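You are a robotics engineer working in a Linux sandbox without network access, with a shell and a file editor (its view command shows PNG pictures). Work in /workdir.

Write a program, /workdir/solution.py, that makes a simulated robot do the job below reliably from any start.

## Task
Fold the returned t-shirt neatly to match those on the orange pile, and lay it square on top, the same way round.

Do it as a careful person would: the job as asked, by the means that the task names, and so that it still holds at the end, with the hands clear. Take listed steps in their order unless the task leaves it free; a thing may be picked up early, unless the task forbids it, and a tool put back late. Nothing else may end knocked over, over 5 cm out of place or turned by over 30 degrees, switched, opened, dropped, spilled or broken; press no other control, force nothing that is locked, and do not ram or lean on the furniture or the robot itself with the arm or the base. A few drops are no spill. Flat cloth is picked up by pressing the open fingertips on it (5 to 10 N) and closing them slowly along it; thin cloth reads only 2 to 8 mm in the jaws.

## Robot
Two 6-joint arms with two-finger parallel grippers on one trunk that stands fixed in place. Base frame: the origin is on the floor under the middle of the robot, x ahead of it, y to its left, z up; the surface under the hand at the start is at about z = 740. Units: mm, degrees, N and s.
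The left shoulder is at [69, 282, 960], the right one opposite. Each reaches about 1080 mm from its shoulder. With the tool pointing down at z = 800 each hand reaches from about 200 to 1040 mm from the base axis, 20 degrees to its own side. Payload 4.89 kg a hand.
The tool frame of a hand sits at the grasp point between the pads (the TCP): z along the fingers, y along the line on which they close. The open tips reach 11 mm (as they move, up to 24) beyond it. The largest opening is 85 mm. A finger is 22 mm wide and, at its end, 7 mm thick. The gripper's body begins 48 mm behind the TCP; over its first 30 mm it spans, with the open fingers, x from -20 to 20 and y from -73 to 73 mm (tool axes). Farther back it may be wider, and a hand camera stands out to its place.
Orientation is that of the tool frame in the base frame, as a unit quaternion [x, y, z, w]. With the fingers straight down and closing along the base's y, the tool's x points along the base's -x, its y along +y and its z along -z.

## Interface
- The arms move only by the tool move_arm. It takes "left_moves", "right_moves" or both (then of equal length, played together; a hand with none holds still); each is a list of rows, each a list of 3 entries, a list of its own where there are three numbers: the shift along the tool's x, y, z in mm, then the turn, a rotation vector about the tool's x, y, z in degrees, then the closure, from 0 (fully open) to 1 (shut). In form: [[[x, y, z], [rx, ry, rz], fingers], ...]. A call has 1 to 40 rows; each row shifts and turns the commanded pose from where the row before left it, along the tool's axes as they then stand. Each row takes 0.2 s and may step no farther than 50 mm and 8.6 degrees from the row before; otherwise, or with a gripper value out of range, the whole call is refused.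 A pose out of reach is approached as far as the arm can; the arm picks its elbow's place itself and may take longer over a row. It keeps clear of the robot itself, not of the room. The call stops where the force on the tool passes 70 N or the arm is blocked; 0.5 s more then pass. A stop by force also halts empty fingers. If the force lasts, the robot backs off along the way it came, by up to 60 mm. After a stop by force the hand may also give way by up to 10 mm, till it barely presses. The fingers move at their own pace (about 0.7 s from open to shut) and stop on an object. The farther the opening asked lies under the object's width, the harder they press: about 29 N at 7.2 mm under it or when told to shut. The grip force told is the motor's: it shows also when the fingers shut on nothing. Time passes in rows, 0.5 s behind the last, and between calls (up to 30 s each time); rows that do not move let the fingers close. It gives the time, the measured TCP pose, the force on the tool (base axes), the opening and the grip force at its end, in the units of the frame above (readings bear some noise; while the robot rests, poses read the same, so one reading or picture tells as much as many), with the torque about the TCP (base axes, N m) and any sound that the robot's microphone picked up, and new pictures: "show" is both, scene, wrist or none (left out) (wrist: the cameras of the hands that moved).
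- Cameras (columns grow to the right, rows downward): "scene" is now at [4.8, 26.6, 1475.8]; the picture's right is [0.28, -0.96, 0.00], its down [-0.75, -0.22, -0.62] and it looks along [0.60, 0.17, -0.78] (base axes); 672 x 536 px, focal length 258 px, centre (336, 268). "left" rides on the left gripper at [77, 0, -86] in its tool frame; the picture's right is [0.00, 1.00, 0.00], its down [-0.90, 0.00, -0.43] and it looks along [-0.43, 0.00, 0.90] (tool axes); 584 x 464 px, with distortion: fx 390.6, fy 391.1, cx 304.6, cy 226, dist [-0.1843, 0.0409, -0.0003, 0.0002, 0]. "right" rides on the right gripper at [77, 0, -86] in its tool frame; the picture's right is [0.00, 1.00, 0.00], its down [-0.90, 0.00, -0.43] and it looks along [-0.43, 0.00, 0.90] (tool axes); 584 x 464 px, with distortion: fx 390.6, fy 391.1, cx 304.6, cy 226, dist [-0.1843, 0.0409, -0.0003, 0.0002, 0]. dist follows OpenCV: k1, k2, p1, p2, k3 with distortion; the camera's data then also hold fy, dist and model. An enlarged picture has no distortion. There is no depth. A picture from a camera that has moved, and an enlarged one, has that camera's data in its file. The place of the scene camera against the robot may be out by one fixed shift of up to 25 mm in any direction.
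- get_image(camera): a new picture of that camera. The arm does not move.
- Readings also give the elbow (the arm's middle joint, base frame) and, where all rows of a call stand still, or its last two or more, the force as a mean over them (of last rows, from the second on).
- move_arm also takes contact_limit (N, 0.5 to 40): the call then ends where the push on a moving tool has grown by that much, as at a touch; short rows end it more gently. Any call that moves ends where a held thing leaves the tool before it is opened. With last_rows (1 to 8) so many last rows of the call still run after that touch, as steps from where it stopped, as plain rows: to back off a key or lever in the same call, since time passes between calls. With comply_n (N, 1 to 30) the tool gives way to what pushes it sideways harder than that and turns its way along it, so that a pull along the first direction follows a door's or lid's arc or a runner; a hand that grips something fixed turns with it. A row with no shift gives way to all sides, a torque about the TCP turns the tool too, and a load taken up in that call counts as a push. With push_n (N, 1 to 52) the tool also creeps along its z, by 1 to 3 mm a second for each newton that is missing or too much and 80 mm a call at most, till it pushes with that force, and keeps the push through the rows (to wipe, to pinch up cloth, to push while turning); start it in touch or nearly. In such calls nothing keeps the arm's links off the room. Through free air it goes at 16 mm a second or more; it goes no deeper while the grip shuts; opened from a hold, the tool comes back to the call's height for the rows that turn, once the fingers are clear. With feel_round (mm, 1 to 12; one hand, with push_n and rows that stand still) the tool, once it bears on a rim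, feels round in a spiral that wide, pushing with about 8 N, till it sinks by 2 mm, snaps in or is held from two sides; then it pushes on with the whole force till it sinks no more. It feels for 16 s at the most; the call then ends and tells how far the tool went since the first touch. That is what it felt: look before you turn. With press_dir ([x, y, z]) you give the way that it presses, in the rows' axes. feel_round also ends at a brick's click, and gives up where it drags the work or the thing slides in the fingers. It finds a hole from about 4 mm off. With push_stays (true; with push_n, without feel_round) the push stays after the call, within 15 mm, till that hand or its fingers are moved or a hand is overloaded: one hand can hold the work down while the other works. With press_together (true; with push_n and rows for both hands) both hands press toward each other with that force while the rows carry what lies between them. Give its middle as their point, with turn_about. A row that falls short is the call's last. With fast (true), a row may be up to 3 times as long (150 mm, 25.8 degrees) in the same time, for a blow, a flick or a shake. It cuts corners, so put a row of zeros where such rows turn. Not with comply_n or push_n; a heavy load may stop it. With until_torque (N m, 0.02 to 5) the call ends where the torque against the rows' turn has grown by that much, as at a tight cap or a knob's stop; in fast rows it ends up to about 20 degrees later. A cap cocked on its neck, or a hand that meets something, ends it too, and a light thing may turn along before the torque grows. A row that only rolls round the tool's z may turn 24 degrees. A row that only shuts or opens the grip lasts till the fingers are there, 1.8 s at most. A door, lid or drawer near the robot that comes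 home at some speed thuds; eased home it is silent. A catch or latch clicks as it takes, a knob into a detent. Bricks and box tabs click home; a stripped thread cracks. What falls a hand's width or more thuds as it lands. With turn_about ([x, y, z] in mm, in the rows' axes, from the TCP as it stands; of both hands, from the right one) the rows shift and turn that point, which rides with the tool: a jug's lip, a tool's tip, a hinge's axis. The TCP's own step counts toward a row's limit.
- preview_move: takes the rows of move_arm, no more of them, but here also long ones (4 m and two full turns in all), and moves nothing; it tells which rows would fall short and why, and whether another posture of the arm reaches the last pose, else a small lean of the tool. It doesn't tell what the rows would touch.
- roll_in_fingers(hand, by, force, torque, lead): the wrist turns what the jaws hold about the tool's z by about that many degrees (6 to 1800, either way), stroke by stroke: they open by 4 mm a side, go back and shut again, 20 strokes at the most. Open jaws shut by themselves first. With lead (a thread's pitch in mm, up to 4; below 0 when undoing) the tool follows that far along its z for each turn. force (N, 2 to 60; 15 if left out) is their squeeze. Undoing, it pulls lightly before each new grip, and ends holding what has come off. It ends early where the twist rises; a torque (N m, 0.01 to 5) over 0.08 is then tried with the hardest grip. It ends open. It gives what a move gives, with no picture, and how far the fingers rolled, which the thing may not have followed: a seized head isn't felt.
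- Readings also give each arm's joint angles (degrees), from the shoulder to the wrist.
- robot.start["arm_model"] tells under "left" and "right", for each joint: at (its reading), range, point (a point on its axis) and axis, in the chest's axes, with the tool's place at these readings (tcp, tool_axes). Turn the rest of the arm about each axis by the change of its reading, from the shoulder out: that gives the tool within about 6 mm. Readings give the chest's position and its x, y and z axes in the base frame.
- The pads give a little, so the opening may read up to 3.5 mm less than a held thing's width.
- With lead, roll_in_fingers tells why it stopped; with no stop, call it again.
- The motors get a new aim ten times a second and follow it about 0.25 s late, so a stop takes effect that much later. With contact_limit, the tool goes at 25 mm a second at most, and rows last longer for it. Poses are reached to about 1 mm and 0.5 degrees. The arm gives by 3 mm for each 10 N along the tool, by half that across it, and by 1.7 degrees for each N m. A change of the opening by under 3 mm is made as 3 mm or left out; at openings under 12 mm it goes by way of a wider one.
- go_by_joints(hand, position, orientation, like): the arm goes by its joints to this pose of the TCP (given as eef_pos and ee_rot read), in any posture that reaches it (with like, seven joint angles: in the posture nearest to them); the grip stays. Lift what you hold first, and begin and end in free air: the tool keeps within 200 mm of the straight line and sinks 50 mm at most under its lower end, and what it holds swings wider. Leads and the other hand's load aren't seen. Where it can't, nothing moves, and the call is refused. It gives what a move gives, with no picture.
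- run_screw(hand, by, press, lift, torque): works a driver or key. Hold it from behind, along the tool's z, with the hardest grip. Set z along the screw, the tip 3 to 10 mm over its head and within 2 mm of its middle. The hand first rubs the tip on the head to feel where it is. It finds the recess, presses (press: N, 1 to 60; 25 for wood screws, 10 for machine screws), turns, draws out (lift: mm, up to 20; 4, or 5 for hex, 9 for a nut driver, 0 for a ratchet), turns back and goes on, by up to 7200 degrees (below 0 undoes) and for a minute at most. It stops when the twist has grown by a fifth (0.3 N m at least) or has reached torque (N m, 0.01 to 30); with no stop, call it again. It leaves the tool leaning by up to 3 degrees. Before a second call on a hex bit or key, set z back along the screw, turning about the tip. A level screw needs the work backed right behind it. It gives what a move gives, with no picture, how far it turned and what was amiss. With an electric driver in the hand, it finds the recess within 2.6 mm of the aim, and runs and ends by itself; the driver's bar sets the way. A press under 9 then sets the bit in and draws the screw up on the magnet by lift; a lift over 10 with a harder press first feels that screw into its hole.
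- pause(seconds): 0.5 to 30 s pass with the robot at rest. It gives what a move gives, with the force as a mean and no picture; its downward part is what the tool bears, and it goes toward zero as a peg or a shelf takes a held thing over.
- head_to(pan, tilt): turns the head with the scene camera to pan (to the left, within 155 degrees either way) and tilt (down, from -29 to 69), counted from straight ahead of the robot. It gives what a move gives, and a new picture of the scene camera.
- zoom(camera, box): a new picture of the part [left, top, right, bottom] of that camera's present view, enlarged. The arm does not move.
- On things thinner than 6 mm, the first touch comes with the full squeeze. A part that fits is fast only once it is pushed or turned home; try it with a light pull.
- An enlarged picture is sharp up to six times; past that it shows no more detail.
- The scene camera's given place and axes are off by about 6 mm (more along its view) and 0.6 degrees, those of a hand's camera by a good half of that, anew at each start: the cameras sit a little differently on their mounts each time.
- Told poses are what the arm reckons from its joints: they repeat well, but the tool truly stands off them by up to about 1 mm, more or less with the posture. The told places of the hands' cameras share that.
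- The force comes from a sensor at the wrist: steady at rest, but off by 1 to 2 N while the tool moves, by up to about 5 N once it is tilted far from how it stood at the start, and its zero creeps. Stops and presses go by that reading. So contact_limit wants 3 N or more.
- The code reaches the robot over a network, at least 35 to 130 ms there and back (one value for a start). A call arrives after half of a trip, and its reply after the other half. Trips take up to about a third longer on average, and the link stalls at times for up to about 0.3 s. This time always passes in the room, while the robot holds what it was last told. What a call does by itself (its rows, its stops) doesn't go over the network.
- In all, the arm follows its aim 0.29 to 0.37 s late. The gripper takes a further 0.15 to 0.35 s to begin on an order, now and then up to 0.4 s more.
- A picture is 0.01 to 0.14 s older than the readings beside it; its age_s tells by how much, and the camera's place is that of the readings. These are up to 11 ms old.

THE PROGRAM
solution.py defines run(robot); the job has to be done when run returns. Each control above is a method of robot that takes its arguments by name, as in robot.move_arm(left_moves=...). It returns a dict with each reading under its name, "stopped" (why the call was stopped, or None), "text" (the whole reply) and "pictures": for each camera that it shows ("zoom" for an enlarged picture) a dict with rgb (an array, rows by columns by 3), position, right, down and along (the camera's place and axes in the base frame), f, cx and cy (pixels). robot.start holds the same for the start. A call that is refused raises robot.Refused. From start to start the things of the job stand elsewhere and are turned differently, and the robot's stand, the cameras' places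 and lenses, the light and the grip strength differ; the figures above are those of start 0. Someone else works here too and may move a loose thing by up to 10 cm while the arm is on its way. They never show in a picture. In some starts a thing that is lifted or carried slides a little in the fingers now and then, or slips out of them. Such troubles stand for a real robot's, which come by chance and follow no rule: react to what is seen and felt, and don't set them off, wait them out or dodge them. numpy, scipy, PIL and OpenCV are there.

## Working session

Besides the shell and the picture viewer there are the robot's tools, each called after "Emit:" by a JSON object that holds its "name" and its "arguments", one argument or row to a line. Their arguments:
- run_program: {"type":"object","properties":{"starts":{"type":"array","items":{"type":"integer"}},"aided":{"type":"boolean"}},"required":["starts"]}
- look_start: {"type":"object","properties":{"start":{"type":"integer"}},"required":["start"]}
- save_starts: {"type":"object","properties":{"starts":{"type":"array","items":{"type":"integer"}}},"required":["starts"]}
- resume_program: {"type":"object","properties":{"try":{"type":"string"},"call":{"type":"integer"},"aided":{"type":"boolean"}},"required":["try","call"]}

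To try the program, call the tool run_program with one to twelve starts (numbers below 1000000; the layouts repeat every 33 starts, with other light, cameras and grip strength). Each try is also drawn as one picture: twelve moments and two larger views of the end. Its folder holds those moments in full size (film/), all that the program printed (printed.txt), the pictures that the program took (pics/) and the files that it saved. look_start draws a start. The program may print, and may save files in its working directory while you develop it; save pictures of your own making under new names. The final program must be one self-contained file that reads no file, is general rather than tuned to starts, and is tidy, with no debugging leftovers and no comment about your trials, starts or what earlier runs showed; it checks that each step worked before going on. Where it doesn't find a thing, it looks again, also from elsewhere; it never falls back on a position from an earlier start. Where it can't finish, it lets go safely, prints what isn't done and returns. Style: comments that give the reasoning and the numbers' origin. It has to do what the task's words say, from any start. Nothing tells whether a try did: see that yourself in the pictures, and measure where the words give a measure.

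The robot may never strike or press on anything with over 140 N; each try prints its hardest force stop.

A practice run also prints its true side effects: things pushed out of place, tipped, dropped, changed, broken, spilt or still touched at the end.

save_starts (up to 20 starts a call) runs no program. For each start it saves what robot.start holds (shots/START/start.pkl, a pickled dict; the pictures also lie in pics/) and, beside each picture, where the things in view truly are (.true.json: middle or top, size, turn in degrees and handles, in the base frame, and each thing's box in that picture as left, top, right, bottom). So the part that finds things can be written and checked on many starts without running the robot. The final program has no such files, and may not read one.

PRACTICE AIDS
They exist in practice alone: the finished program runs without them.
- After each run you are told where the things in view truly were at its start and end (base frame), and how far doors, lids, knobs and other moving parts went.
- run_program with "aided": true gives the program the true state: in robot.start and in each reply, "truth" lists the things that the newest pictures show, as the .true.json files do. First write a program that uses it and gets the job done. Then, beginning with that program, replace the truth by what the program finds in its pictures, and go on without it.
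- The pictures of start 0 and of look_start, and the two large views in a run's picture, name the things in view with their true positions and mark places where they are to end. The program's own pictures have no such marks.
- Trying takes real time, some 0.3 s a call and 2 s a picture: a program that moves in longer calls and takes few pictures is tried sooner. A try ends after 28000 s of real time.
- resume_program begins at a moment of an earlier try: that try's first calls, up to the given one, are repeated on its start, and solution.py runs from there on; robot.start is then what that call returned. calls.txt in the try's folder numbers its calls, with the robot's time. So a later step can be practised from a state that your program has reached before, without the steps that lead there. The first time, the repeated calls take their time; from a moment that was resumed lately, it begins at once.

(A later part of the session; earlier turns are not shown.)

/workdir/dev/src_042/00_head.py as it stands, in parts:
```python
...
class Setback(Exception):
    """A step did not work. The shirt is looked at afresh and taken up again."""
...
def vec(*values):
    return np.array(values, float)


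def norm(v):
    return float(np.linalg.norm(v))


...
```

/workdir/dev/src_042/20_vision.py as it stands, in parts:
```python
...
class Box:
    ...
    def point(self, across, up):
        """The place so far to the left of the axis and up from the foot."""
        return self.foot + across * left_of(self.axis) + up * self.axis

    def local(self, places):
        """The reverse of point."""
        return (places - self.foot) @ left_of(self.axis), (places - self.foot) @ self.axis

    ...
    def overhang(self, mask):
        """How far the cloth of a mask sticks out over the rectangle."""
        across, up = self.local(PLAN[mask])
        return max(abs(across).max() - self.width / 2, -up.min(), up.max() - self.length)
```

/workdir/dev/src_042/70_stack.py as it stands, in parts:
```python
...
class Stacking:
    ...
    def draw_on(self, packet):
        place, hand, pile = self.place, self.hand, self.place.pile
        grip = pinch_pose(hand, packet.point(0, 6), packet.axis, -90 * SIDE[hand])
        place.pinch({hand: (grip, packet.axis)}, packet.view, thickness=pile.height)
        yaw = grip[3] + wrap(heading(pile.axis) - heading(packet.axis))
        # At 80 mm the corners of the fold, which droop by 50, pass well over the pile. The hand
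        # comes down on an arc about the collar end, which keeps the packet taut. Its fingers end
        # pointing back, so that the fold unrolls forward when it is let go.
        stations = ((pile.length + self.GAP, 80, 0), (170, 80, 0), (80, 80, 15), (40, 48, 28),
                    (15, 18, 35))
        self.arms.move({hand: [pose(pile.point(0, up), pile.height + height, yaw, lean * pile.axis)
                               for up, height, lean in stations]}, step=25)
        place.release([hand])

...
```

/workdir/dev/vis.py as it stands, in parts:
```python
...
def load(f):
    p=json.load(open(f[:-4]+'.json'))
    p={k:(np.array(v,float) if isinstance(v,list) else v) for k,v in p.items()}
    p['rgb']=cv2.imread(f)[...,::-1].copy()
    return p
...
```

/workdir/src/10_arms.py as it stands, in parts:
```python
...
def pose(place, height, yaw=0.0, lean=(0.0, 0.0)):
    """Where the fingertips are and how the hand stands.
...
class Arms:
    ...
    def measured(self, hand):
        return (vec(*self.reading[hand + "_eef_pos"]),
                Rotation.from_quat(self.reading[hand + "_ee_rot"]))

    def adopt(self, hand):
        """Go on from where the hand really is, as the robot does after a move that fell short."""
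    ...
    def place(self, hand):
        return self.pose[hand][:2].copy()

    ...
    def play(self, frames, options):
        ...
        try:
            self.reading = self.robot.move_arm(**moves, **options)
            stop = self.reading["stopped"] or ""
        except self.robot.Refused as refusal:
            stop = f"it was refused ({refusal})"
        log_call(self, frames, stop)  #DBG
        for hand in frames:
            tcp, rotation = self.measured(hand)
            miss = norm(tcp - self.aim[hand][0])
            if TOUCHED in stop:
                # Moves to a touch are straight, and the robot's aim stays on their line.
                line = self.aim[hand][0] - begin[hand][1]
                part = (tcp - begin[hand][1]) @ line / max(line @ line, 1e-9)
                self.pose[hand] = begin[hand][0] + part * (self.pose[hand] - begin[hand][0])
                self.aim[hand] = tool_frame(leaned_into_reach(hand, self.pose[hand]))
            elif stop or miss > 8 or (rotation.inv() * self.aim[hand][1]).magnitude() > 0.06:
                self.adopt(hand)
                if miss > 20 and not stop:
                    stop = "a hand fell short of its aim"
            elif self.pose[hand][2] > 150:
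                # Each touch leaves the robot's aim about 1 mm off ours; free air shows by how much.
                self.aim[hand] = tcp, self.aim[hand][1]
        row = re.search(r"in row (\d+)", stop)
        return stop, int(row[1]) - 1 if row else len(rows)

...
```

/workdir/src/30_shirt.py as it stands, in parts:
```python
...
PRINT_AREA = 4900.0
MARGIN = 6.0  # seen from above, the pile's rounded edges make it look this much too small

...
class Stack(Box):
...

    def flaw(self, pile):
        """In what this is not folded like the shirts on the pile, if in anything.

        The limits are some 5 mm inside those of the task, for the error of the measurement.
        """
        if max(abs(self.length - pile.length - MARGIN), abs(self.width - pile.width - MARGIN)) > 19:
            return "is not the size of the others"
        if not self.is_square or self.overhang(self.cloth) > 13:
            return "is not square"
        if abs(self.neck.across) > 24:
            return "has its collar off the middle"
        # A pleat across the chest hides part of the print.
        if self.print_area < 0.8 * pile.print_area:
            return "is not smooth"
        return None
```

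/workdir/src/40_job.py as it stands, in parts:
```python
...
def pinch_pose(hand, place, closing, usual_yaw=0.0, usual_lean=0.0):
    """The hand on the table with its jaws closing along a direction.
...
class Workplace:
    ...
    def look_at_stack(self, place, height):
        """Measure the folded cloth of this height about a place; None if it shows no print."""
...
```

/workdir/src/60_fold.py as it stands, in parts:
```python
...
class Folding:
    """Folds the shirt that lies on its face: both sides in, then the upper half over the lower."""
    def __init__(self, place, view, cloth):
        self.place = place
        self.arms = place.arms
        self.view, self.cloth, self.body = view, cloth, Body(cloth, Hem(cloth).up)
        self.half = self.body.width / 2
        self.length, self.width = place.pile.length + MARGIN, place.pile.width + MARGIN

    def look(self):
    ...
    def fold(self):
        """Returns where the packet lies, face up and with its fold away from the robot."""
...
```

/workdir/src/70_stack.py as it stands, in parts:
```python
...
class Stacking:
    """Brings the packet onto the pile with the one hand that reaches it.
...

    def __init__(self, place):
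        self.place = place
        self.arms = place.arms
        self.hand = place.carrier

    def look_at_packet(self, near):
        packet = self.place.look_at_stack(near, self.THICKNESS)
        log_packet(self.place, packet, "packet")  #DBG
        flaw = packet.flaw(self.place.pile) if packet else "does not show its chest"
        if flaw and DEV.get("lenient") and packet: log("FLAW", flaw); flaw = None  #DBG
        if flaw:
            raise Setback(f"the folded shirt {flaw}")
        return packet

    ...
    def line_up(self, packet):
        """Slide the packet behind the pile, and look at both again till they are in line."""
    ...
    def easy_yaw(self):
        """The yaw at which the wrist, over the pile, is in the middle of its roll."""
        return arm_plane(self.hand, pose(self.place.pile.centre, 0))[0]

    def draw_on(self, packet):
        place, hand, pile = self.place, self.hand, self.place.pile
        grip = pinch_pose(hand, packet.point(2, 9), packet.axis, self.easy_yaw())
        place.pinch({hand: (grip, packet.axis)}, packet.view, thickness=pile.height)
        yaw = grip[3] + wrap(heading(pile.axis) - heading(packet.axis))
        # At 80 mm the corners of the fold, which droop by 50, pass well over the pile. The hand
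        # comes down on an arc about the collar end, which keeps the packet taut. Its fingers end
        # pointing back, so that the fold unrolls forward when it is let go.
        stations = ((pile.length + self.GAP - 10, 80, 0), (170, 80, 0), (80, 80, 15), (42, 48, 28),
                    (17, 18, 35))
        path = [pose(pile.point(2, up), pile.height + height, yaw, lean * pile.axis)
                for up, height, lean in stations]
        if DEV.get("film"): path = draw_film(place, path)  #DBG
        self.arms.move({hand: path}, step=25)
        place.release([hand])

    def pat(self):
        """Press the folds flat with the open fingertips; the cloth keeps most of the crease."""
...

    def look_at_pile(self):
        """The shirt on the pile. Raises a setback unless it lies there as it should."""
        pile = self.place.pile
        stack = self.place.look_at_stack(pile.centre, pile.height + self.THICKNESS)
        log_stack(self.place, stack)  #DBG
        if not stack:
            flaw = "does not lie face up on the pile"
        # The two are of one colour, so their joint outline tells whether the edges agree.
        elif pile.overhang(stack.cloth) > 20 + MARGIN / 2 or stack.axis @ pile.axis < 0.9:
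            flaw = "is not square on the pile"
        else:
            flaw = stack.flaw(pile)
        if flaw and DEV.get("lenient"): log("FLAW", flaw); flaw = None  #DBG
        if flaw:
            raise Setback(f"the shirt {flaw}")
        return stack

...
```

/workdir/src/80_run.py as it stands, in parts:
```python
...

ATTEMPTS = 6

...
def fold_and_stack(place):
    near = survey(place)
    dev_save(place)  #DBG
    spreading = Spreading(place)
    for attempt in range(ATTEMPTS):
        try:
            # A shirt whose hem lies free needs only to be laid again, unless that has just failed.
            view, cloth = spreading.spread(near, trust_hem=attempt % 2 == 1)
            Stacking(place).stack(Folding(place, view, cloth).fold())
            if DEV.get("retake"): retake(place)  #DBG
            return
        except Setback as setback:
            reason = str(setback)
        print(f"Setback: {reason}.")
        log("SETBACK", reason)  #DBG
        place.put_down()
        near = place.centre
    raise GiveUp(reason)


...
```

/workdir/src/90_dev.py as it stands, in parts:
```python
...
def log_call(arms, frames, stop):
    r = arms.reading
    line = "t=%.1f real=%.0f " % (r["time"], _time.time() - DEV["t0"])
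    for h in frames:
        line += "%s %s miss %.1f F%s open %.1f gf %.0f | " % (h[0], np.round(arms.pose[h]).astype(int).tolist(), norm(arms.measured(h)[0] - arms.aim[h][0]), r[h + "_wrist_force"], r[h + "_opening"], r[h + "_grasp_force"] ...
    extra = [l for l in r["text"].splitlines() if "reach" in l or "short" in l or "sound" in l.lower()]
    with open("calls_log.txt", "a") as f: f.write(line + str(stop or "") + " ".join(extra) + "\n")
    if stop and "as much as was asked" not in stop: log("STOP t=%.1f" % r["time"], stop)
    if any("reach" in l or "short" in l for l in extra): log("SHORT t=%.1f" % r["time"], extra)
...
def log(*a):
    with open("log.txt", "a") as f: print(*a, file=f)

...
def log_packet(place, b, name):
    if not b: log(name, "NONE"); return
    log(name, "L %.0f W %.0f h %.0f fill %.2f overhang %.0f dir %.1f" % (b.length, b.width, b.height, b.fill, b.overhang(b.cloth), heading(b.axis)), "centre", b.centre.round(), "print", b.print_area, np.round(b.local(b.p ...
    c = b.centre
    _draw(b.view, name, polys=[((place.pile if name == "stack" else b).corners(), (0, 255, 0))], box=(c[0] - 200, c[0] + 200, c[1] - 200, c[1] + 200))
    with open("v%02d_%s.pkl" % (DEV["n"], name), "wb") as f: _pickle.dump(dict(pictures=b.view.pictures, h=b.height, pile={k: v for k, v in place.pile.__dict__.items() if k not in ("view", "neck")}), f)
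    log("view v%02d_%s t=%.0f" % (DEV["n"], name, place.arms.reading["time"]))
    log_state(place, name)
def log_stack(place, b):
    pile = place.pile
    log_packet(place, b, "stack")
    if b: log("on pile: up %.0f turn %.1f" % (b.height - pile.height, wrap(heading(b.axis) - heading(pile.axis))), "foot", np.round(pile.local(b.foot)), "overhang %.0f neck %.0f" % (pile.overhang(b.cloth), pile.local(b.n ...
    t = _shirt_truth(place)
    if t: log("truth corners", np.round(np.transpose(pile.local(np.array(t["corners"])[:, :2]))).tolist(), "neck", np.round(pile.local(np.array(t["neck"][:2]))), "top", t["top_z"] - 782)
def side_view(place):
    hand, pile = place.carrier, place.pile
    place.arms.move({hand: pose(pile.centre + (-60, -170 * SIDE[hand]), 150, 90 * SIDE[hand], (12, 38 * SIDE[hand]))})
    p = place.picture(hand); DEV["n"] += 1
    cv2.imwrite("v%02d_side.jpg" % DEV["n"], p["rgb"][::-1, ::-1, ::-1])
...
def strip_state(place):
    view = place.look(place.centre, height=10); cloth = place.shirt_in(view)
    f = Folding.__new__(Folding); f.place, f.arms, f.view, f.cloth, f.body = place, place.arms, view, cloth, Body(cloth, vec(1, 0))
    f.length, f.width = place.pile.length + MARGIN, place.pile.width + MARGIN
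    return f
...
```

View /workdir/out/a.png

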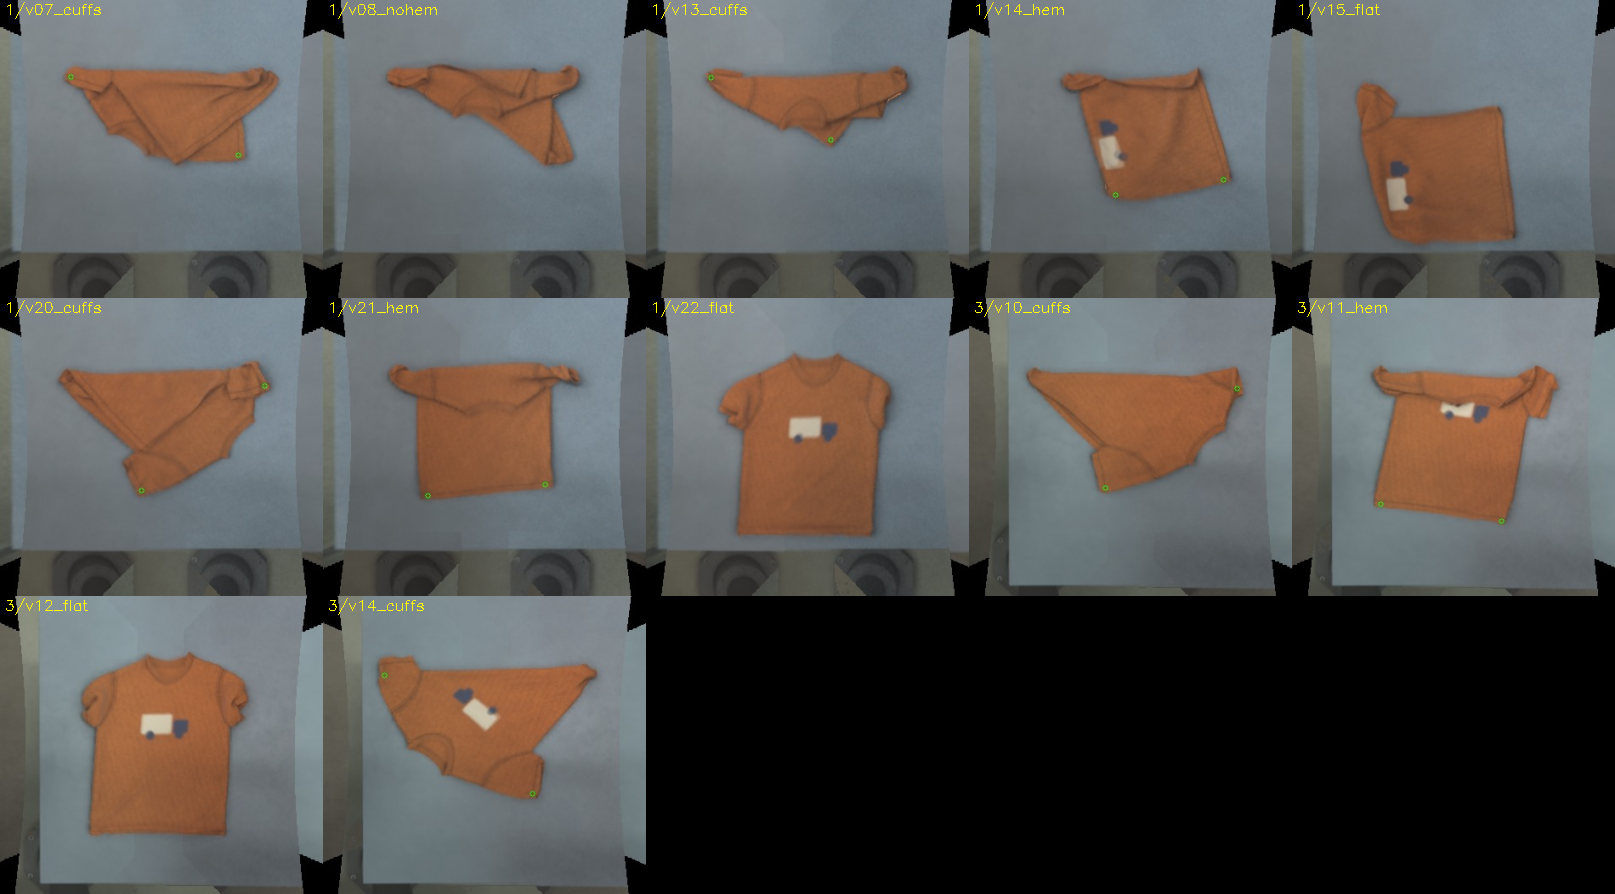

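```bash
cd /workdir; grep -v "^moved" runs/044_start3/calls_log.txt | sed 's/real=[0-9]* //; s/ F\[[^]]*\]//g; s/ gf [0-9]*//g; s/stopped in row.*as much as was asked.*/TOUCH/' | head -50 | cut -c1-150; python3 - <<'P'
import re,glob,numpy as np
for run in ('042','044'):
  for f in sorted(glob.glob(f'/workdir/runs/{run}_start*/calls_log.txt')):
    m={'l':[], 'r':[]}
    for l in open(f):
        if 'stopped' in l: continue
        for h,p,miss in re.findall(r'([lr]) \[([^\]]*)\] miss ([\d.]+)',l):
            if float(p.split(',')[2])>55: m[h].append(float(miss))
    print(f.split('/')[3], *[(h,np.round(np.percentile(v,(50,90,100)),1).tolist()) for h,v in m.items()])
P
```

```text
t=3.9 l [601, 29, 400, -90, 0, 0] miss 0.6 open 85.2 | r [601, -351, 400, 90, 0, 0] miss 0.2 open 85.2 | 
t=9.0 r [688, -598, 400, 0, -8, -14] miss 0.8 open 85.2 | 
t=14.8 r [533, -793, 370, 90, 0, -13] miss 0.4 open 85.2 | l [520, 430, 330, -90, 0, 0] miss 0.8 open 85.2 | 
t=17.2 r [673, -793, 370, 90, 0, -13] miss 1.4 open 85.2 | l [520, 430, 330, -90, 0, 0] miss 0.8 open 85.2 | 
t=20.9 r [596, -844, 130, 90, 0, 0] miss 1.8 open 0.0 | 
t=25.5 r [596, -844, 5, 90, 0, 0] miss 38.2 open 0.0 | TOUCH
t=26.9 r [596, -844, 130, 90, 0, 0] miss 1.6 open 0.0 | 
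t=28.8 r [526, -802, 370, 90, 0, -13] miss 1.9 open 85.2 | l [520, 430, 330, -90, 0, 0] miss 0.7 open 85.2 | 
t=31.2 r [666, -802, 370, 90, 0, -13] miss 0.8 open 85.2 | l [520, 430, 330, -90, 0, 0] miss 1.1 open 85.2 | 
t=37.1 l [595, 9, 400, -90, 0, 0] miss 1.2 open 85.2 | r [595, -371, 400, 90, 0, 0] miss 1.5 open 85.2 | 
t=39.7 l [520, 255, 330, -90, 0, 0] miss 0.8 open 85.2 | 
t=43.1 r [556, -302, 130, -17, 0, 0] miss 0.5 open 46.4 | 
t=44.6 r [556, -302, 74, -17, 0, 0] miss 0.4 open 46.4 | 
t=48.5 r [556, -302, -8, -17, 0, 0] miss 16.4 open 46.4 | TOUCH
t=51.5 r [556, -302, 7, -17, 0, 0] miss 1.9 open 4.4 | 
t=55.5 r [510, -5, 535, 0, 0, 0] miss 1.8 open 4.0 | l [520, 255, 330, -90, 0, 0] miss 0.4 open 85.2 | 
t=59.9 r [780, -445, 90, 0, 0, 0] miss 1.2 open 4.0 | 
t=61.9 l [580, 15, 400, -90, 0, 0] miss 1.3 open 85.2 | 
t=63.7 r [780, -445, 40, 0, 0, 0] miss 1.2 open 4.0 | 
t=65.5 r [780, -445, 40, 0, 0, 0] miss 1.1 open 36.0 | 
t=66.9 r [780, -445, 120, 0, 0, 0] miss 0.9 open 36.0 | 
t=69.8 r [520, -605, 330, 90, 0, 0] miss 2.2 open 36.0 | 
t=73.8 l [593, -154, 90, 44, 0, 0] miss 0.8 open 46.4 | 
t=75.5 l [593, -154, 34, 44, 0, 0] miss 0.6 open 46.4 | 
t=77.9 l [593, -154, -8, 44, 0, 0] miss 11.9 open 46.4 | TOUCH
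t=80.1 l [593, -154, 3, 44, 0, 0] miss 3.8 open 2.8 | 
t=84.1 l [510, -345, 535, 0, 0, 0] miss 0.9 open 2.8 | r [520, -605, 330, 90, 0, 0] miss 0.6 open 36.0 | 
t=88.3 l [780, 70, 90, 0, 0, 0] miss 1.6 open 2.8 | 
t=90.3 r [580, -365, 400, 90, 0, 0] miss 1.2 open 84.8 | 
t=94.4 r [531, -288, 90, -29, 0, 0] miss 0.3 open 46.0 | 
t=95.9 r [531, -288, 34, -29, 0, 0] miss 0.6 open 46.0 | 
t=98.3 r [531, -288, -8, -29, 0, 0] miss 12.3 open 46.0 | TOUCH
t=100.5 r [531, -288, 3, -29, 0, 0] miss 3.1 open 1.6 | 
t=104.0 l [410, 20, 335, 0, 0, 0] miss 3.0 open 2.8 | r [410, -370, 335, 0, 0, 0] miss 1.0 open 0.4 | 
t=106.2 r [410, -370, 335, 0, 0, 0] miss 0.5 open 85.2 | 
t=109.4 r [520, -605, 330, 90, 0, 0] miss 1.0 open 85.2 | 
t=112.7 l [700, -175, 70, 0, 0, 0] miss 3.0 open 2.8 | 
t=114.9 l [700, -175, 70, 0, 0, 0] miss 3.0 open 85.2 | 
t=118.5 l [520, 255, 330, -90, 0, 0] miss 0.8 open 85.2 | 
t=120.5 l [640, 15, 400, -90, 0, 0] miss 1.5 open 85.2 | r [640, -365, 400, 90, 0, 0] miss 1.4 open 85.2 | 
t=123.1 l [520, 255, 330, -90, 0, 0] miss 1.3 open 85.2 | 
t=125.5 r [740, -178, 130, 80, 0, 0] miss 1.4 open 46.4 | 
t=127.0 r [740, -178, 74, 80, 0, 0] miss 1.0 open 46.4 | 
t=130.7 r [740, -178, -8, 80, 0, 0] miss 22.0 open 46.4 | TOUCH
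t=132.9 r [740, -178, 13, 80, 0, 0] miss 1.0 open 8.4 | 
t=136.8 r [510, -5, 535, 0, 0, 0] miss 0.9 open 7.6 | l [520, 255, 330, -90, 0, 0] miss 0.8 open 85.2 | 
t=141.2 r [780, -445, 90, 0, 0, 0] miss 2.5 open 7.6 | 
t=143.2 l [580, 15, 400, -90, 0, 0] miss 0.4 open 85.2 | 
t=144.7 r [780, -445, 40, 0, 0, 0] miss 2.7 open 7.6 | 
t=146.5 r [780, -445, 40, 0, 0, 0] miss 2.8 open 36.9 | 
042_start0 ('l', [2.1, 4.7, 6.9]) ('r', [2.2, 4.2, 5.8])
042_start1 ('l', [2.9, 7.4, 788.4]) ('r', [2.5, 5.6, 366.0])
042_start12 ('l', [3.1, 5.8, 8.1]) ('r', [2.4, 4.2, 5.2])
042_start15 ('l', [1.6, 4.1, 6.7]) ('r', [1.6, 5.2, 7.1])
042_start17 ('l', [2.5, 4.7, 8.3]) ('r', [3.0, 5.7, 83.8])
042_start19 ('l', [3.5, 7.3, 7.4]) ('r', [1.8, 3.0, 4.4])
042_start2 ('l', [2.5, 6.3, 6.5]) ('r', [1.5, 3.6, 8.1])
042_start24 ('l', [3.1, 4.7, 6.5]) ('r', [2.9, 5.0, 6.2])
042_start27 ('l', [3.3, 5.6, 9.9]) ('r', [2.3, 5.4, 47.3])
042_start3 ('l', [1.3, 3.1, 8.4]) ('r', [2.4, 4.0, 5.3])
042_start7 ('l', [1.6, 5.2, 8.4]) ('r', [2.3, 5.8, 6.9])
042_start9 ('l', [3.6, 4.3, 4.9]) ('r', [2.1, 3.1, 5.4])
044_start0 ('l', [1.0, 2.1, 3.8]) ('r', [1.5, 3.3, 8.8])
044_start1 ('l', [1.7, 4.4, 5.9]) ('r', [1.3, 2.8, 5.0])
044_start10 ('l', [1.0, 2.3, 3.9]) ('r', [1.4, 3.3, 9.7])
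044_start12 ('l', [2.1, 4.2, 8.3]) ('r', [2.0, 4.9, 7.5])
044_start17 ('l', [1.0, 4.2, 7.2]) ('r', [1.5, 3.1, 5.3])
044_start19 ('l', [1.4, 3.9, 6.8]) ('r', [1.6, 3.8, 8.2])
044_start2 ('l', [1.4, 3.3, 5.2]) ('r', [1.7, 4.1, 6.3])
044_start24 ('l', [1.1, 2.5, 4.9]) ('r', [2.2, 4.4, 7.9])
044_start27 ('l', [1.2, 3.1, 8.5]) ('r', [1.2, 3.1, 9.5])
044_start3 ('l', [1.2, 3.6, 5.2]) ('r', [1.4, 3.5, 5.5])
044_start4 ('l', [1.0, 3.2, 7.0]) ('r', [1.5, 4.2, 6.3])
044_start9 ('l', [1.4, 4.7, 9.1]) ('r', [1.5, 2.9, 7.4])
```

```bash
cd /workdir; ls runs/044_start3 | grep -v "^v[0-9]"; head -c 1500 runs/044_start3/calls.txt; echo; ls runs/044_start3/pics | head -8; python3 -c "
import json,glob
f=sorted(glob.glob('runs/044_start3/pics/*.json'))[3]; print(f, open(f).read()[:900])"
```

```text
calls.txt
calls_log.txt
film
film.png
log.txt
pics
place.pkl
printed.txt
solution.py
1 0.1 s get_image
2 3.9 s move_arm
3 4.0 s get_image
4 4.1 s get_image
5 9.0 s move_arm
6 9.1 s get_image
7 14.8 s move_arm
8 14.9 s get_image
9 17.2 s move_arm
10 17.3 s get_image
11 18.0 s get_image
12 20.9 s move_arm
13 25.5 s move_arm
14 26.9 s move_arm
15 28.8 s move_arm
16 28.9 s get_image
17 31.2 s move_arm
18 31.3 s get_image
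19 32.2 s get_image
20 33.4 s head_to
21 37.1 s move_arm
22 37.1 s get_image
23 37.2 s get_image
24 39.7 s move_arm
25 43.1 s move_arm
26 43.2 s get_image
27 44.6 s move_arm
28 48.5 s move_arm
29 51.5 s move_arm
30 55.5 s move_arm
31 59.9 s move_arm
32 61.9 s move_arm
33 62.0 s get_image
34 63.7 s move_arm
35 65.5 s move_arm
36 66.9 s move_arm
37 69.8 s move_arm
38 73.8 s move_arm
39 73.9 s get_image
40 75.5 s move_arm
41 77.9 s move_arm
42 80.1 s move_arm
43 84.1 s move_arm
44 88.3 s move_arm
45 90.3 s move_arm
46 90.4 s get_image
47 94.4 s move_arm
48 94.5 s get_image
49 95.9 s move_arm
50 98.3 s move_arm
51 100.5 s move_arm
52 104.0 s move_arm
53 106.2 s move_arm
54 109.4 s move_arm
55 112.7 s move_arm
56 114.9 s move_arm
57 118.5 s move_arm
58 120.5 s move_arm
59 120.5 s get_image
60 120.7 s get_image
61 123.1 s move_arm
62 125.5 s move_arm
63 125.6 s get_image
64 127.0 s move_arm
65 130.7 s move_arm
66 132.9 s move_arm
67 136.8 s move_arm
68 141.2 s move_arm
69 143.2 s move_arm
70 143.3 s get_image
71 144.7 s move_arm
72 146.5 s move_arm
73 147.8 s move_arm
74 150.8 s move_arm
75 154.6 s move_arm
76 154.6 s get_image
77 156.1 s move_arm
78 1
000_left.json
000_left.png
000_right.json
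000_right.png
000_scene.json
000_scene.png
001_scene.json
001_scene.png
runs/044_start3/pics/001_scene.json {"position": [11.6, -15.7, 1481.2], "right": [-0.1586, -0.9873, 0.0], "down": [-0.7385, 0.1186, -0.6638], "along": [0.6554, -0.1053, -0.7479], "f": 303.6, "cx": 336.0, "cy": 268.0, "age_s": 0.046}
```

```bash
cd /workdir; python3 - <<'P'
import json,glob,numpy as np
from scipy.spatial.transform import Rotation as R
for s in (3,9,12):
  for h in ('left','right'):
    out=[]
    for f in sorted(glob.glob(f'runs/044_start{s}/pics/*_{h}.json')):
        d=json.load(open(f))
        M=np.array([d['right'],d['down'],d['along']]).T
        T=np.array([[0,1,0],[-0.9,0,-0.43],[-0.43,0,0.9]]).T; T/=np.linalg.norm(T,axis=0)
        tool=R.from_matrix(M@T.T)
        sgn=1 if h=='left' else -1
        want=R.from_euler('z',-90*sgn,degrees=True)*R.from_quat([0,1,0,0])
        e=(tool*want.inv()).as_rotvec(degrees=True)
        if np.linalg.norm(e)<3: out.append((f.split('/')[-1][:3],e.round(2).tolist()))
    print(s,h,*out[:14],sep='\n   ')
P
```

```text
3
   left
   ('003', [0.07, 0.06, 0.18])
   ('027', [0.04, 0.03, 0.26])
   ('042', [0.16, 0.09, 0.26])
   ('077', [-0.18, 0.02, 0.11])
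   ('090', [0.05, -0.02, 0.05])
   ('121', [-0.2, -0.14, -0.19])
   ('138', [-0.33, -0.26, -0.2])
   ('157', [-0.01, -0.4, -0.05])
   ('169', [0.09, -0.36, -0.05])
   ('183', [0.03, -0.35, 0.06])
3
   right
   ('004', [-0.01, -0.05, 0.09])
   ('028', [-0.25, 0.04, 0.01])
   ('059', [-0.3, 0.22, -0.26])
   ('078', [-0.18, 0.34, -0.32])
   ('106', [-0.11, 0.28, -0.25])
   ('122', [0.05, 0.15, -0.06])
   ('139', [0.17, 0.12, -0.1])
   ('158', [0.11, 0.25, -0.57])
   ('161', [-0.01, 0.49, -2.53])
   ('184', [0.15, 0.38, -0.47])
9
   left
   ('003', [0.22, -0.15, -0.09])
   ('026', [0.15, -0.14, 0.04])
   ('041', [0.15, -0.11, 0.06])
   ('075', [0.31, -0.3, -0.11])
   ('093', [0.26, -0.36, -0.18])
   ('096', [0.59, -0.48, -2.88])
   ('112', [0.48, -0.77, -0.07])
   ('126', [0.62, -0.64, -0.09])
   ('140', [0.52, -0.89, 0.1])
   ('154', [0.45, -0.84, 0.01])
   ('168', [-0.17, -0.31, 0.1])
   ('281', [0.29, -0.29, -0.13])
   ('307', [0.34, -0.22, -0.47])
9
   right
   ('004', [-0.34, -0.04, 0.0])
   ('027', [-0.07, -0.06, -0.19])
   ('058', [-0.47, -0.11, -0.39])
   ('076', [0.11, -0.04, -0.15])
   ('094', [0.43, -0.36, -0.6])
   ('113', [0.22, -0.37, -0.33])
   ('127', [-0.11, -0.17, -0.63])
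   ('141', [0.34, 0.0, -0.48])
   ('155', [0.3, -0.1, -0.19])
   ('169', [0.42, -0.34, -0.13])
   ('282', [-0.14, 0.02, -0.33])
12
   left
   ('003', [0.06, -0.04, 0.04])
   ('026', [0.12, 0.05, 0.15])
   ('058', [0.01, 0.3, 0.1])
   ('091', [-0.15, -0.01, -0.19])
   ('109', [-0.45, -0.16, -0.04])
   ('127', [-0.22, 0.25, 0.16])
   ('131', [0.08, 0.38, -0.79])
   ('154', [-0.43, 0.1, 0.01])
   ('171', [-0.54, 0.44, -0.12])
   ('188', [-0.93, 0.28, -0.09])
   ('202', [-0.86, 0.62, 0.04])
   ('216', [-0.08, 0.08, -0.02])
   ('230', [-0.08, 0.28, -0.07])
   ('243', [0.21, 0.3, -0.34])
12
   right
   ('004', [-0.03, 0.29, 0.05])
   ('027', [0.03, 0.23, -0.1])
   ('041', [-0.13, 0.29, -0.08])
   ('075', [0.11, 0.44, -0.24])
   ('092', [0.18, 0.61, -0.15])
   ('110', [0.33, 0.31, -0.5])
   ('128', [0.48, 0.61, -0.26])
   ('140', [0.28, 0.61, -0.24])
   ('155', [0.38, 0.64, -0.38])
   ('172', [0.29, 0.37, 0.1])
   ('189', [0.03, 0.46, -0.18])
   ('203', [0.28, 0.53, 0.02])
   ('217', [0.07, 0.92, 0.03])
   ('231', [-0.03, 0.91, -0.18])
```

```bash
cd /workdir; python3 - <<'P'
import json,glob
f=sorted(glob.glob('shots/2/pics/*.true.json')+glob.glob('shots/2/*.true.json'))
print(f)
for t in json.load(open(f[0])) if f else []: print(t)
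P
ls runs/044_start9/pics | tail -30 | tr '\n' ' '
```

```text
['shots/2/pics/000_left.true.json', 'shots/2/pics/000_right.true.json', 'shots/2/pics/000_scene.true.json']
time_s
things
269_right.json 269_right.png 270_zoom.json 270_zoom.png 272_right.json 272_right.png 273_zoom.json 273_zoom.png 275_right.json 275_right.png 281_left.json 281_left.png 282_right.json 282_right.png 285_right.json 285_right.png 287_right.json 287_right.png 289_left.json 289_left.png 294_right.json 294_right.png 296_right.json 296_right.png 302_scene.json 302_scene.png 303_zoom.json 303_zoom.png 307_left.json 307_left.png 
```

```bash
cd /workdir; python3 - <<'P'
import json,glob
for t in json.load(open('shots/2/pics/000_scene.true.json'))['things']: print(t)
P
ls runs/044_start9/pics | head -40 | grep png | tr '\n' ' '; python3 - <<'P'
import cv2,glob,numpy as np
a=cv2.imread(sorted(glob.glob('/workdir/runs/044_start9/pics/*_right.png'))[3])
b=cv2.imread('/workdir/runs/044_start9/pics/270_zoom.png')
c=cv2.imread(glob.glob('/workdir/runs/044_start9/v*_side.jpg')[0])
d=cv2.imread(glob.glob('/workdir/runs/044_start17/v*_side.jpg')[0])
f=lambda im:cv2.resize(im,(800,636),interpolation=cv2.INTER_CUBIC)
cv2.imwrite('/workdir/out/a.png',np.vstack([np.hstack([f(a),f(b)]),np.hstack([f(c),f(d)])]))
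P
```

```text
{'name': 'returned t-shirt', 'centre': [757.0, 44.0, 762.0], 'corners': [[676.0, 113.0, 746.0], [708.0, -84.0, 773.0], [883.0, 83.0, 747.0], [760.0, 165.0, 764.0]], 'top_z': 803.0, 'own_corners': [[719.0, 72.0, 741.0], [747.0, 31.0, 762.0], [687.0, 125.0, 743.0], [711.0, -23.0, 741.0]], 'lies_open': 0.24, 'neck': [870.0, 102.0, 744.0], 'box': [313, 248, 379, 288]}
{'name': 'folded orange t-shirt', 'centre': [779.0, -575.0, 771.0], 'size': [189.0, 229.0, 21.0], 'yaw': -80.0, 'tilt': 0, 'foot_top_z': [761.0, 782.0], 'box': [478, 252, 551, 296]}
{'name': 'folded orange t-shirt', 'centre': [790.0, -563.0, 750.0], 'size': [189.0, 229.0, 21.0], 'yaw': -83.0, 'tilt': 0, 'foot_top_z': [738.0, 762.0], 'box': [474, 258, 545, 299]}
000_left.png 000_right.png 000_scene.png 001_scene.png 003_left.png 004_right.png 007_right.png 010_right.png 012_right.png 013_right.png 020_right.png 022_right.png 023_right.png 024_scene.png 026_left.png 027_right.png 031_right.png 041_left.png 049_left.png 058_right.png 
```

View /workdir/out/a.png

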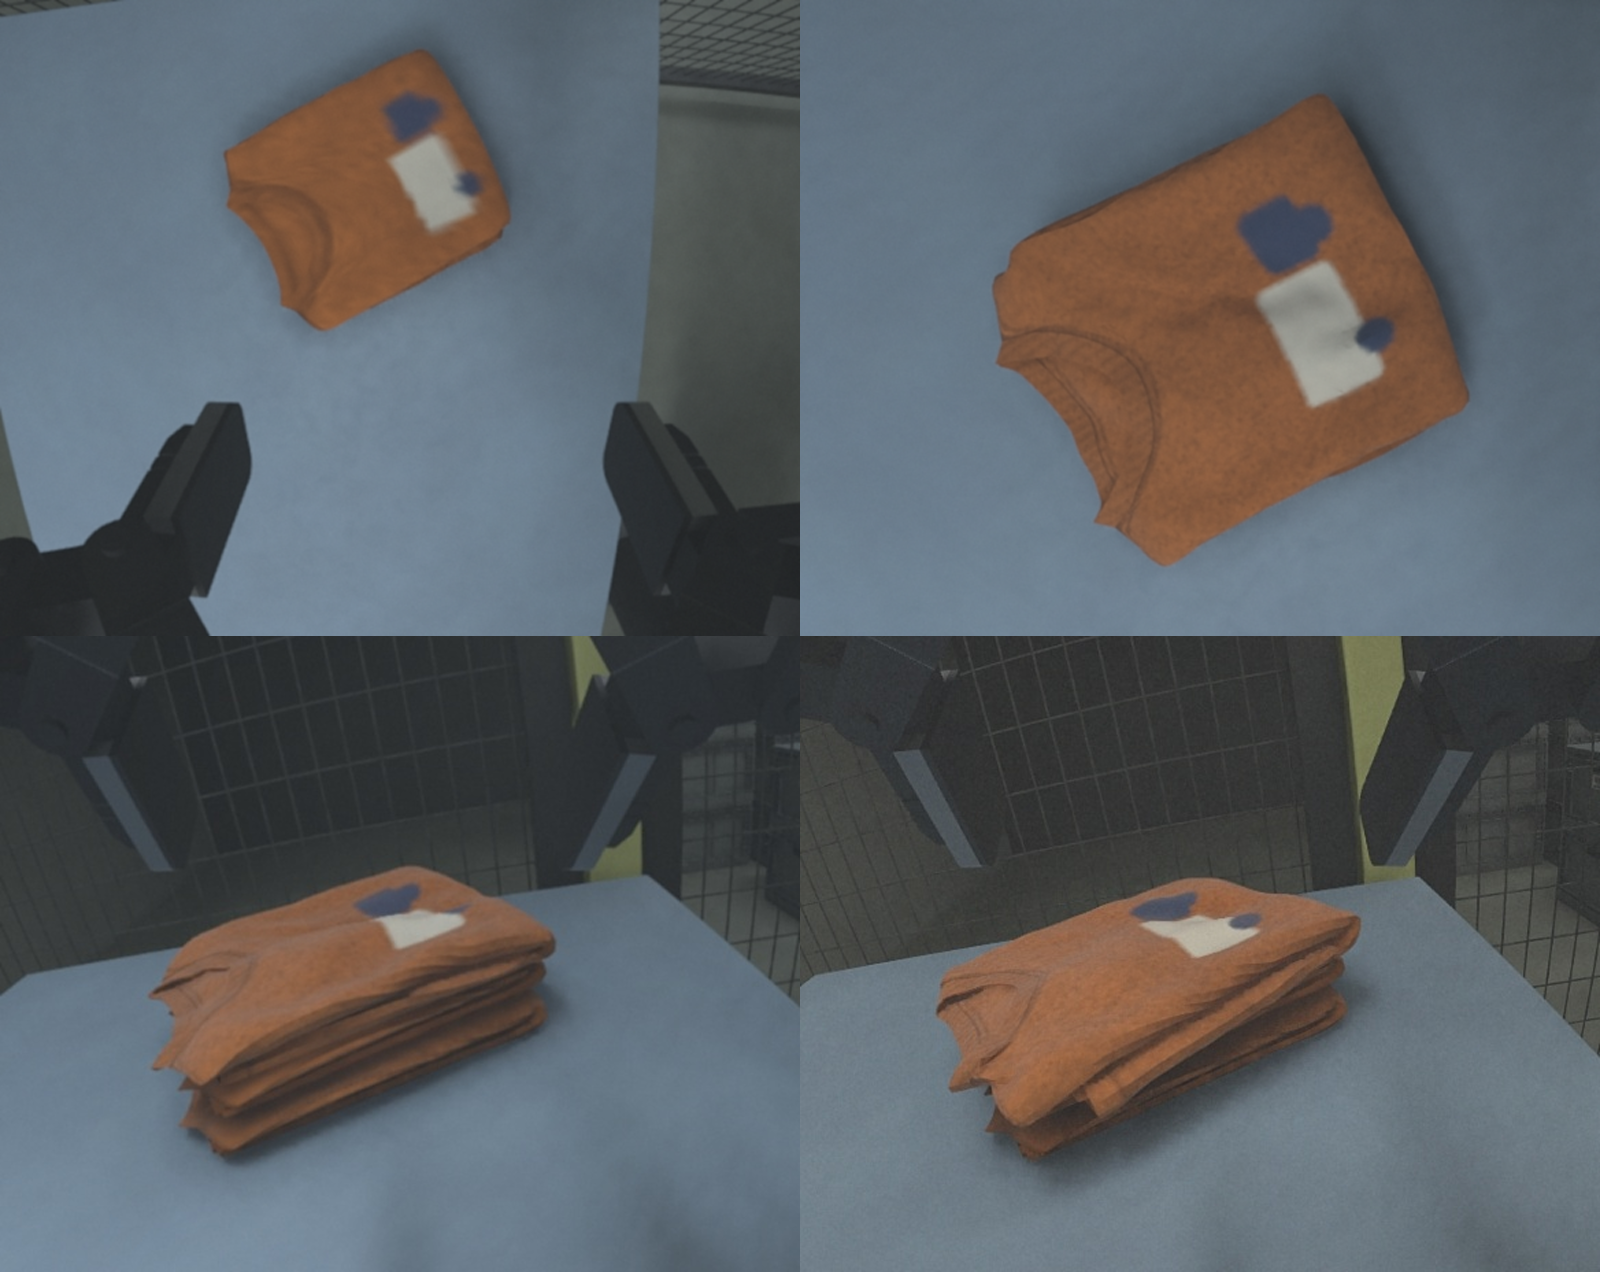

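```bash
cd /workdir; cp -r src dev/src_044; python3 - <<'P'
import re
def sub(f,a,b):
    s=open(f).read(); assert s.count(a)==1,(f,a,s.count(a)); open(f,'w').write(s.replace(a,b))
sub('src/10_arms.py','''            elif stop or miss > 8 or (rotation.inv() * self.aim[hand][1]).magnitude() > 0.06:
                self.adopt(hand)
                if miss > 20 and not stop:
                    stop = "a hand fell short of its aim"
            elif self.pose[hand][2] > 150:
                # Each touch leaves the robot's aim about 1 mm off ours; free air shows by how much.
                self.aim[hand] = tcp, self.aim[hand][1]
''','''            elif stop or miss > 8 or turn > 3.5 or self.pose[hand][2] > 150:
                # Each touch leaves the robot's aim a little off ours; free air shows by how much.
                self.adopt(hand)
                if miss > 20 and not stop:
                    stop = "a hand fell short of its aim"
''')
sub('src/10_arms.py','''            miss = norm(tcp - self.aim[hand][0])
''','''            miss = norm(tcp - self.aim[hand][0])
            turn = np.degrees((rotation.inv() * self.aim[hand][1]).magnitude())
''')
sub('src/30_shirt.py','MARGIN = 6.0  #','MARGIN = 11.0  #')
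sub('src/30_shirt.py','''    def flaw(self, pile):
        """In what this is not folded like the shirts on the pile, if in anything.

        The limits are some 5 mm inside those of the task, for the error of the measurement.
        """
        if max(abs(self.length - pile.length - MARGIN), abs(self.width - pile.width - MARGIN)) > 19:
            return "is not the size of the others"
        if not self.is_square or self.overhang(self.cloth) > 13:
''','''    def flaw(self, pile, limit):
        """In what this is not folded like the shirts on the pile, if in anything."""
        misfit = self.length - pile.length - MARGIN, self.width - pile.width - MARGIN
        if max(map(abs, misfit)) > limit:
            return "is not the size of the others"
        if not self.is_square or self.overhang(self.cloth) > 13:
''')
sub('src/60_fold.py','''        self.length, self.width = place.pile.length + MARGIN, place.pile.width + MARGIN
''','''        # A little smaller than the pile, the packet's edges do not droop over it.
        self.length, self.width = vec(place.pile.length, place.pile.width) + MARGIN - 5
''')
sub('src/70_stack.py','''    def __init__(self, place):
        self.place = place
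''','''    def __init__(self, place, limit):
        self.place = place
        self.limit = limit  # for the errors of size and of place
''')
sub('src/70_stack.py','packet.flaw(self.place.pile)','packet.flaw(self.place.pile, self.limit)')
sub('src/70_stack.py','''        grip = pinch_pose(hand, packet.point(2, 9), packet.axis, self.easy_yaw())
''','''        # The packet trails straight when it is held a little to the left of its middle.
        grip = pinch_pose(hand, packet.point(7, 9), packet.axis, self.easy_yaw())
''')
sub('src/70_stack.py','(17, 18, 35))','(15, 18, 35))')
sub('src/70_stack.py','pile.point(2, up)','pile.point(4, up)')
s=open('src/70_stack.py').read()
s=s[:s.index('    def look_at_pile')]+'''    def look_at_pile(self, limit):
        """The shirt on the pile. Raises a setback unless it lies there within the limit."""
        pile = self.place.pile
        stack = self.place.look_at_stack(pile.centre, pile.height + self.THICKNESS)
        log_stack(self.place, stack)  #DBG
        if not stack or stack.axis @ pile.axis < 0.9:
            raise Setback("the shirt does not lie on the pile the way the others do")
        # All are of one colour, so their joint outline tells whether the edges agree. The neck
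        # also shows an edge that lies too far in.
        if max(pile.overhang(stack.cloth) - MARGIN / 2, abs(pile.local(stack.neck.middle)[0])) > limit:
            raise Setback("the shirt is not square on the pile")
        return stack

    def stack(self, near):
        self.draw_on(self.line_up(self.look_at_packet(near)))
        # Pressing still moves the edges by a few mm.
        self.look_at_pile(self.limit + 5)
        self.pat()
        flaw = self.look_at_pile(self.limit).flaw(self.place.pile, self.limit)
        if flaw:
            raise Setback(f"the shirt on the pile {flaw}")
        side_view(self.place)  #DBG
'''
open('src/70_stack.py','w').write(s)
sub('src/80_run.py','''            Stacking(place).stack(Folding(place, view, cloth).fold())
''','''            # The task allows 25 mm. While there are attempts to spare, 6 are kept for the error
            # of the measurement.
            limit = 19 if attempt < ATTEMPTS / 2 else 25
            Stacking(place, limit).stack(Folding(place, view, cloth).fold())
''')
sub('src/80_run.py','ATTEMPTS = 6','ATTEMPTS = 8')
sub('src/80_run.py','''            reason = str(setback)
''','''            reason = str(setback)
        except (ValueError, IndexError):
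            # An outline that is nothing like a shirt can leave a measurement without points.
            import traceback; log("SETBACK", traceback.format_exc())  #DBG
            reason = "the shirt could not be measured"
''')
sub('src/90_dev.py','b.flaw(place.pile)','b.flaw(place.pile, 19)')
sub('src/90_dev.py','place.pile.length + MARGIN, place.pile.width + MARGIN','place.pile.length + MARGIN - 5, place.pile.width + MARGIN - 5')
sub('src/90_dev.py','''open %.1f gf %.0f | " % (h[0], np.round(arms.pose[h]).astype(int).tolist(), norm(arms.measured(h)[0] - arms.aim[h][0]),''','''open %.1f gf %.0f | " % (h[0], np.round(arms.pose[h]).astype(int).tolist(), norm(arms.measured(h)[0] - arms.aim[h][0]),''')
P
cat > src/95_opt.py <<'P'
OPTIONS = {"from": "044", "ATTEMPTS": 4}
def resumed(place):
    pass
P
./build.sh; cat dev/t11.py | head -50; sed -n 1,200p src/10_arms.py | grep -n "adopt"
```

```text
1527 solution.py
exec(open('/workdir/dev/lib.py').read())
def log(*a): pass
def log_call(*a): pass
lay=pickle.load(open('/workdir/dev/lay.pkl','rb'))
lay.update({15:[412,1112,880,-320,854,467,179],16:[262,960,450,-750,555,-369,-28],13:[410,1110,400,-800,695,-473,5],18:[410,1110,300,-900,675,-618,-13],29:[410,1110,300,-900,641,-667,-27],99:[514,1210,358,-840,845,-700,0],98:[514,1210,358,-840,800,-750,-30]})
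class FB(Stack):
    def __init__(s,c,ang,L,W,h=42):
        s.axis=towards(ang); s.length=L; s.width=W; s.foot=np.array(c,float)-s.axis*L/2; s.centre=np.array(c,float); s.height=h; s.view=None
class FR:
    def head_to(s,**k): pass
class FA:
    def __init__(s): s.pose={}; s.log=[]; s.reading={}
    def move(s,paths,**k):
        for h,ps in paths.items():
            for p in np.atleast_2d(ps):
                q=leaned_into_reach(h,p); s.pose[h]=p
                if h==s.h: s.log.append((int(norm(q[4:]-p[4:])),int(norm(q[4:])),int(q[3]-arm_plane(h,q)[0])))
        return True
for s,(near,far,l,r,px,py,pa) in sorted(lay.items()):
    pl=Workplace.__new__(Workplace); pl.robot=FR(); pl.near,pl.far=near,far; pl.ends={'left':l,'right':r}; pl.front=max(near,390.)
    pl.pile=FB((px,py),pa,218,180); pl.carrier='left' if py>0 else 'right'; pl.choose_work_place()
    pl.arms=FA(); pl.arms.h=pl.carrier; pl.picture=lambda h:None; pl.release=lambda h:None
    pl.pinch=lambda g,*a,**k:pl.arms.move({h:[raised(p,100),p] for h,(p,_) in g.items()})
    st=Stacking(pl); pile=pl.pile; behind=pile.point(0,pile.length+st.GAP+112); pk=FB(behind,pa,224,184); out=[]
    c=pk.corners(); out.append('over %d'%max(c[:,0].max()-far,near-c[:,0].min(),c[:,1].max()-l,r-c[:,1].min()))
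    for name,f in (('slide',lambda:st.slide(FB((pl.front+250,(py+pl.middle)/2),pa+4,224,184),[behind+250*SIDE[OTHER[pl.carrier]]*vec(0,1),behind],-4)),('look',lambda:[pl.look_down(pl.carrier,behind+(x,0)) for x in (-70,70)]),('draw',lambda:st.draw_on(pk)),('pat',st.pat)):
        pl.arms.log=[]
        try: f(); a=np.array(pl.arms.log); out.append('%s add %d lean %d roll %d..%d'%(name,a[:,0].max(),a[:,1].max(),a[:,2].min(),a[:,2].max()))
        except Setback as e: out.append(name+' FAIL')
    print(s,behind.round(),' | '.join(out))
77:            self.adopt(hand)
83:    def adopt(self, hand):
184:                self.adopt(hand)
```

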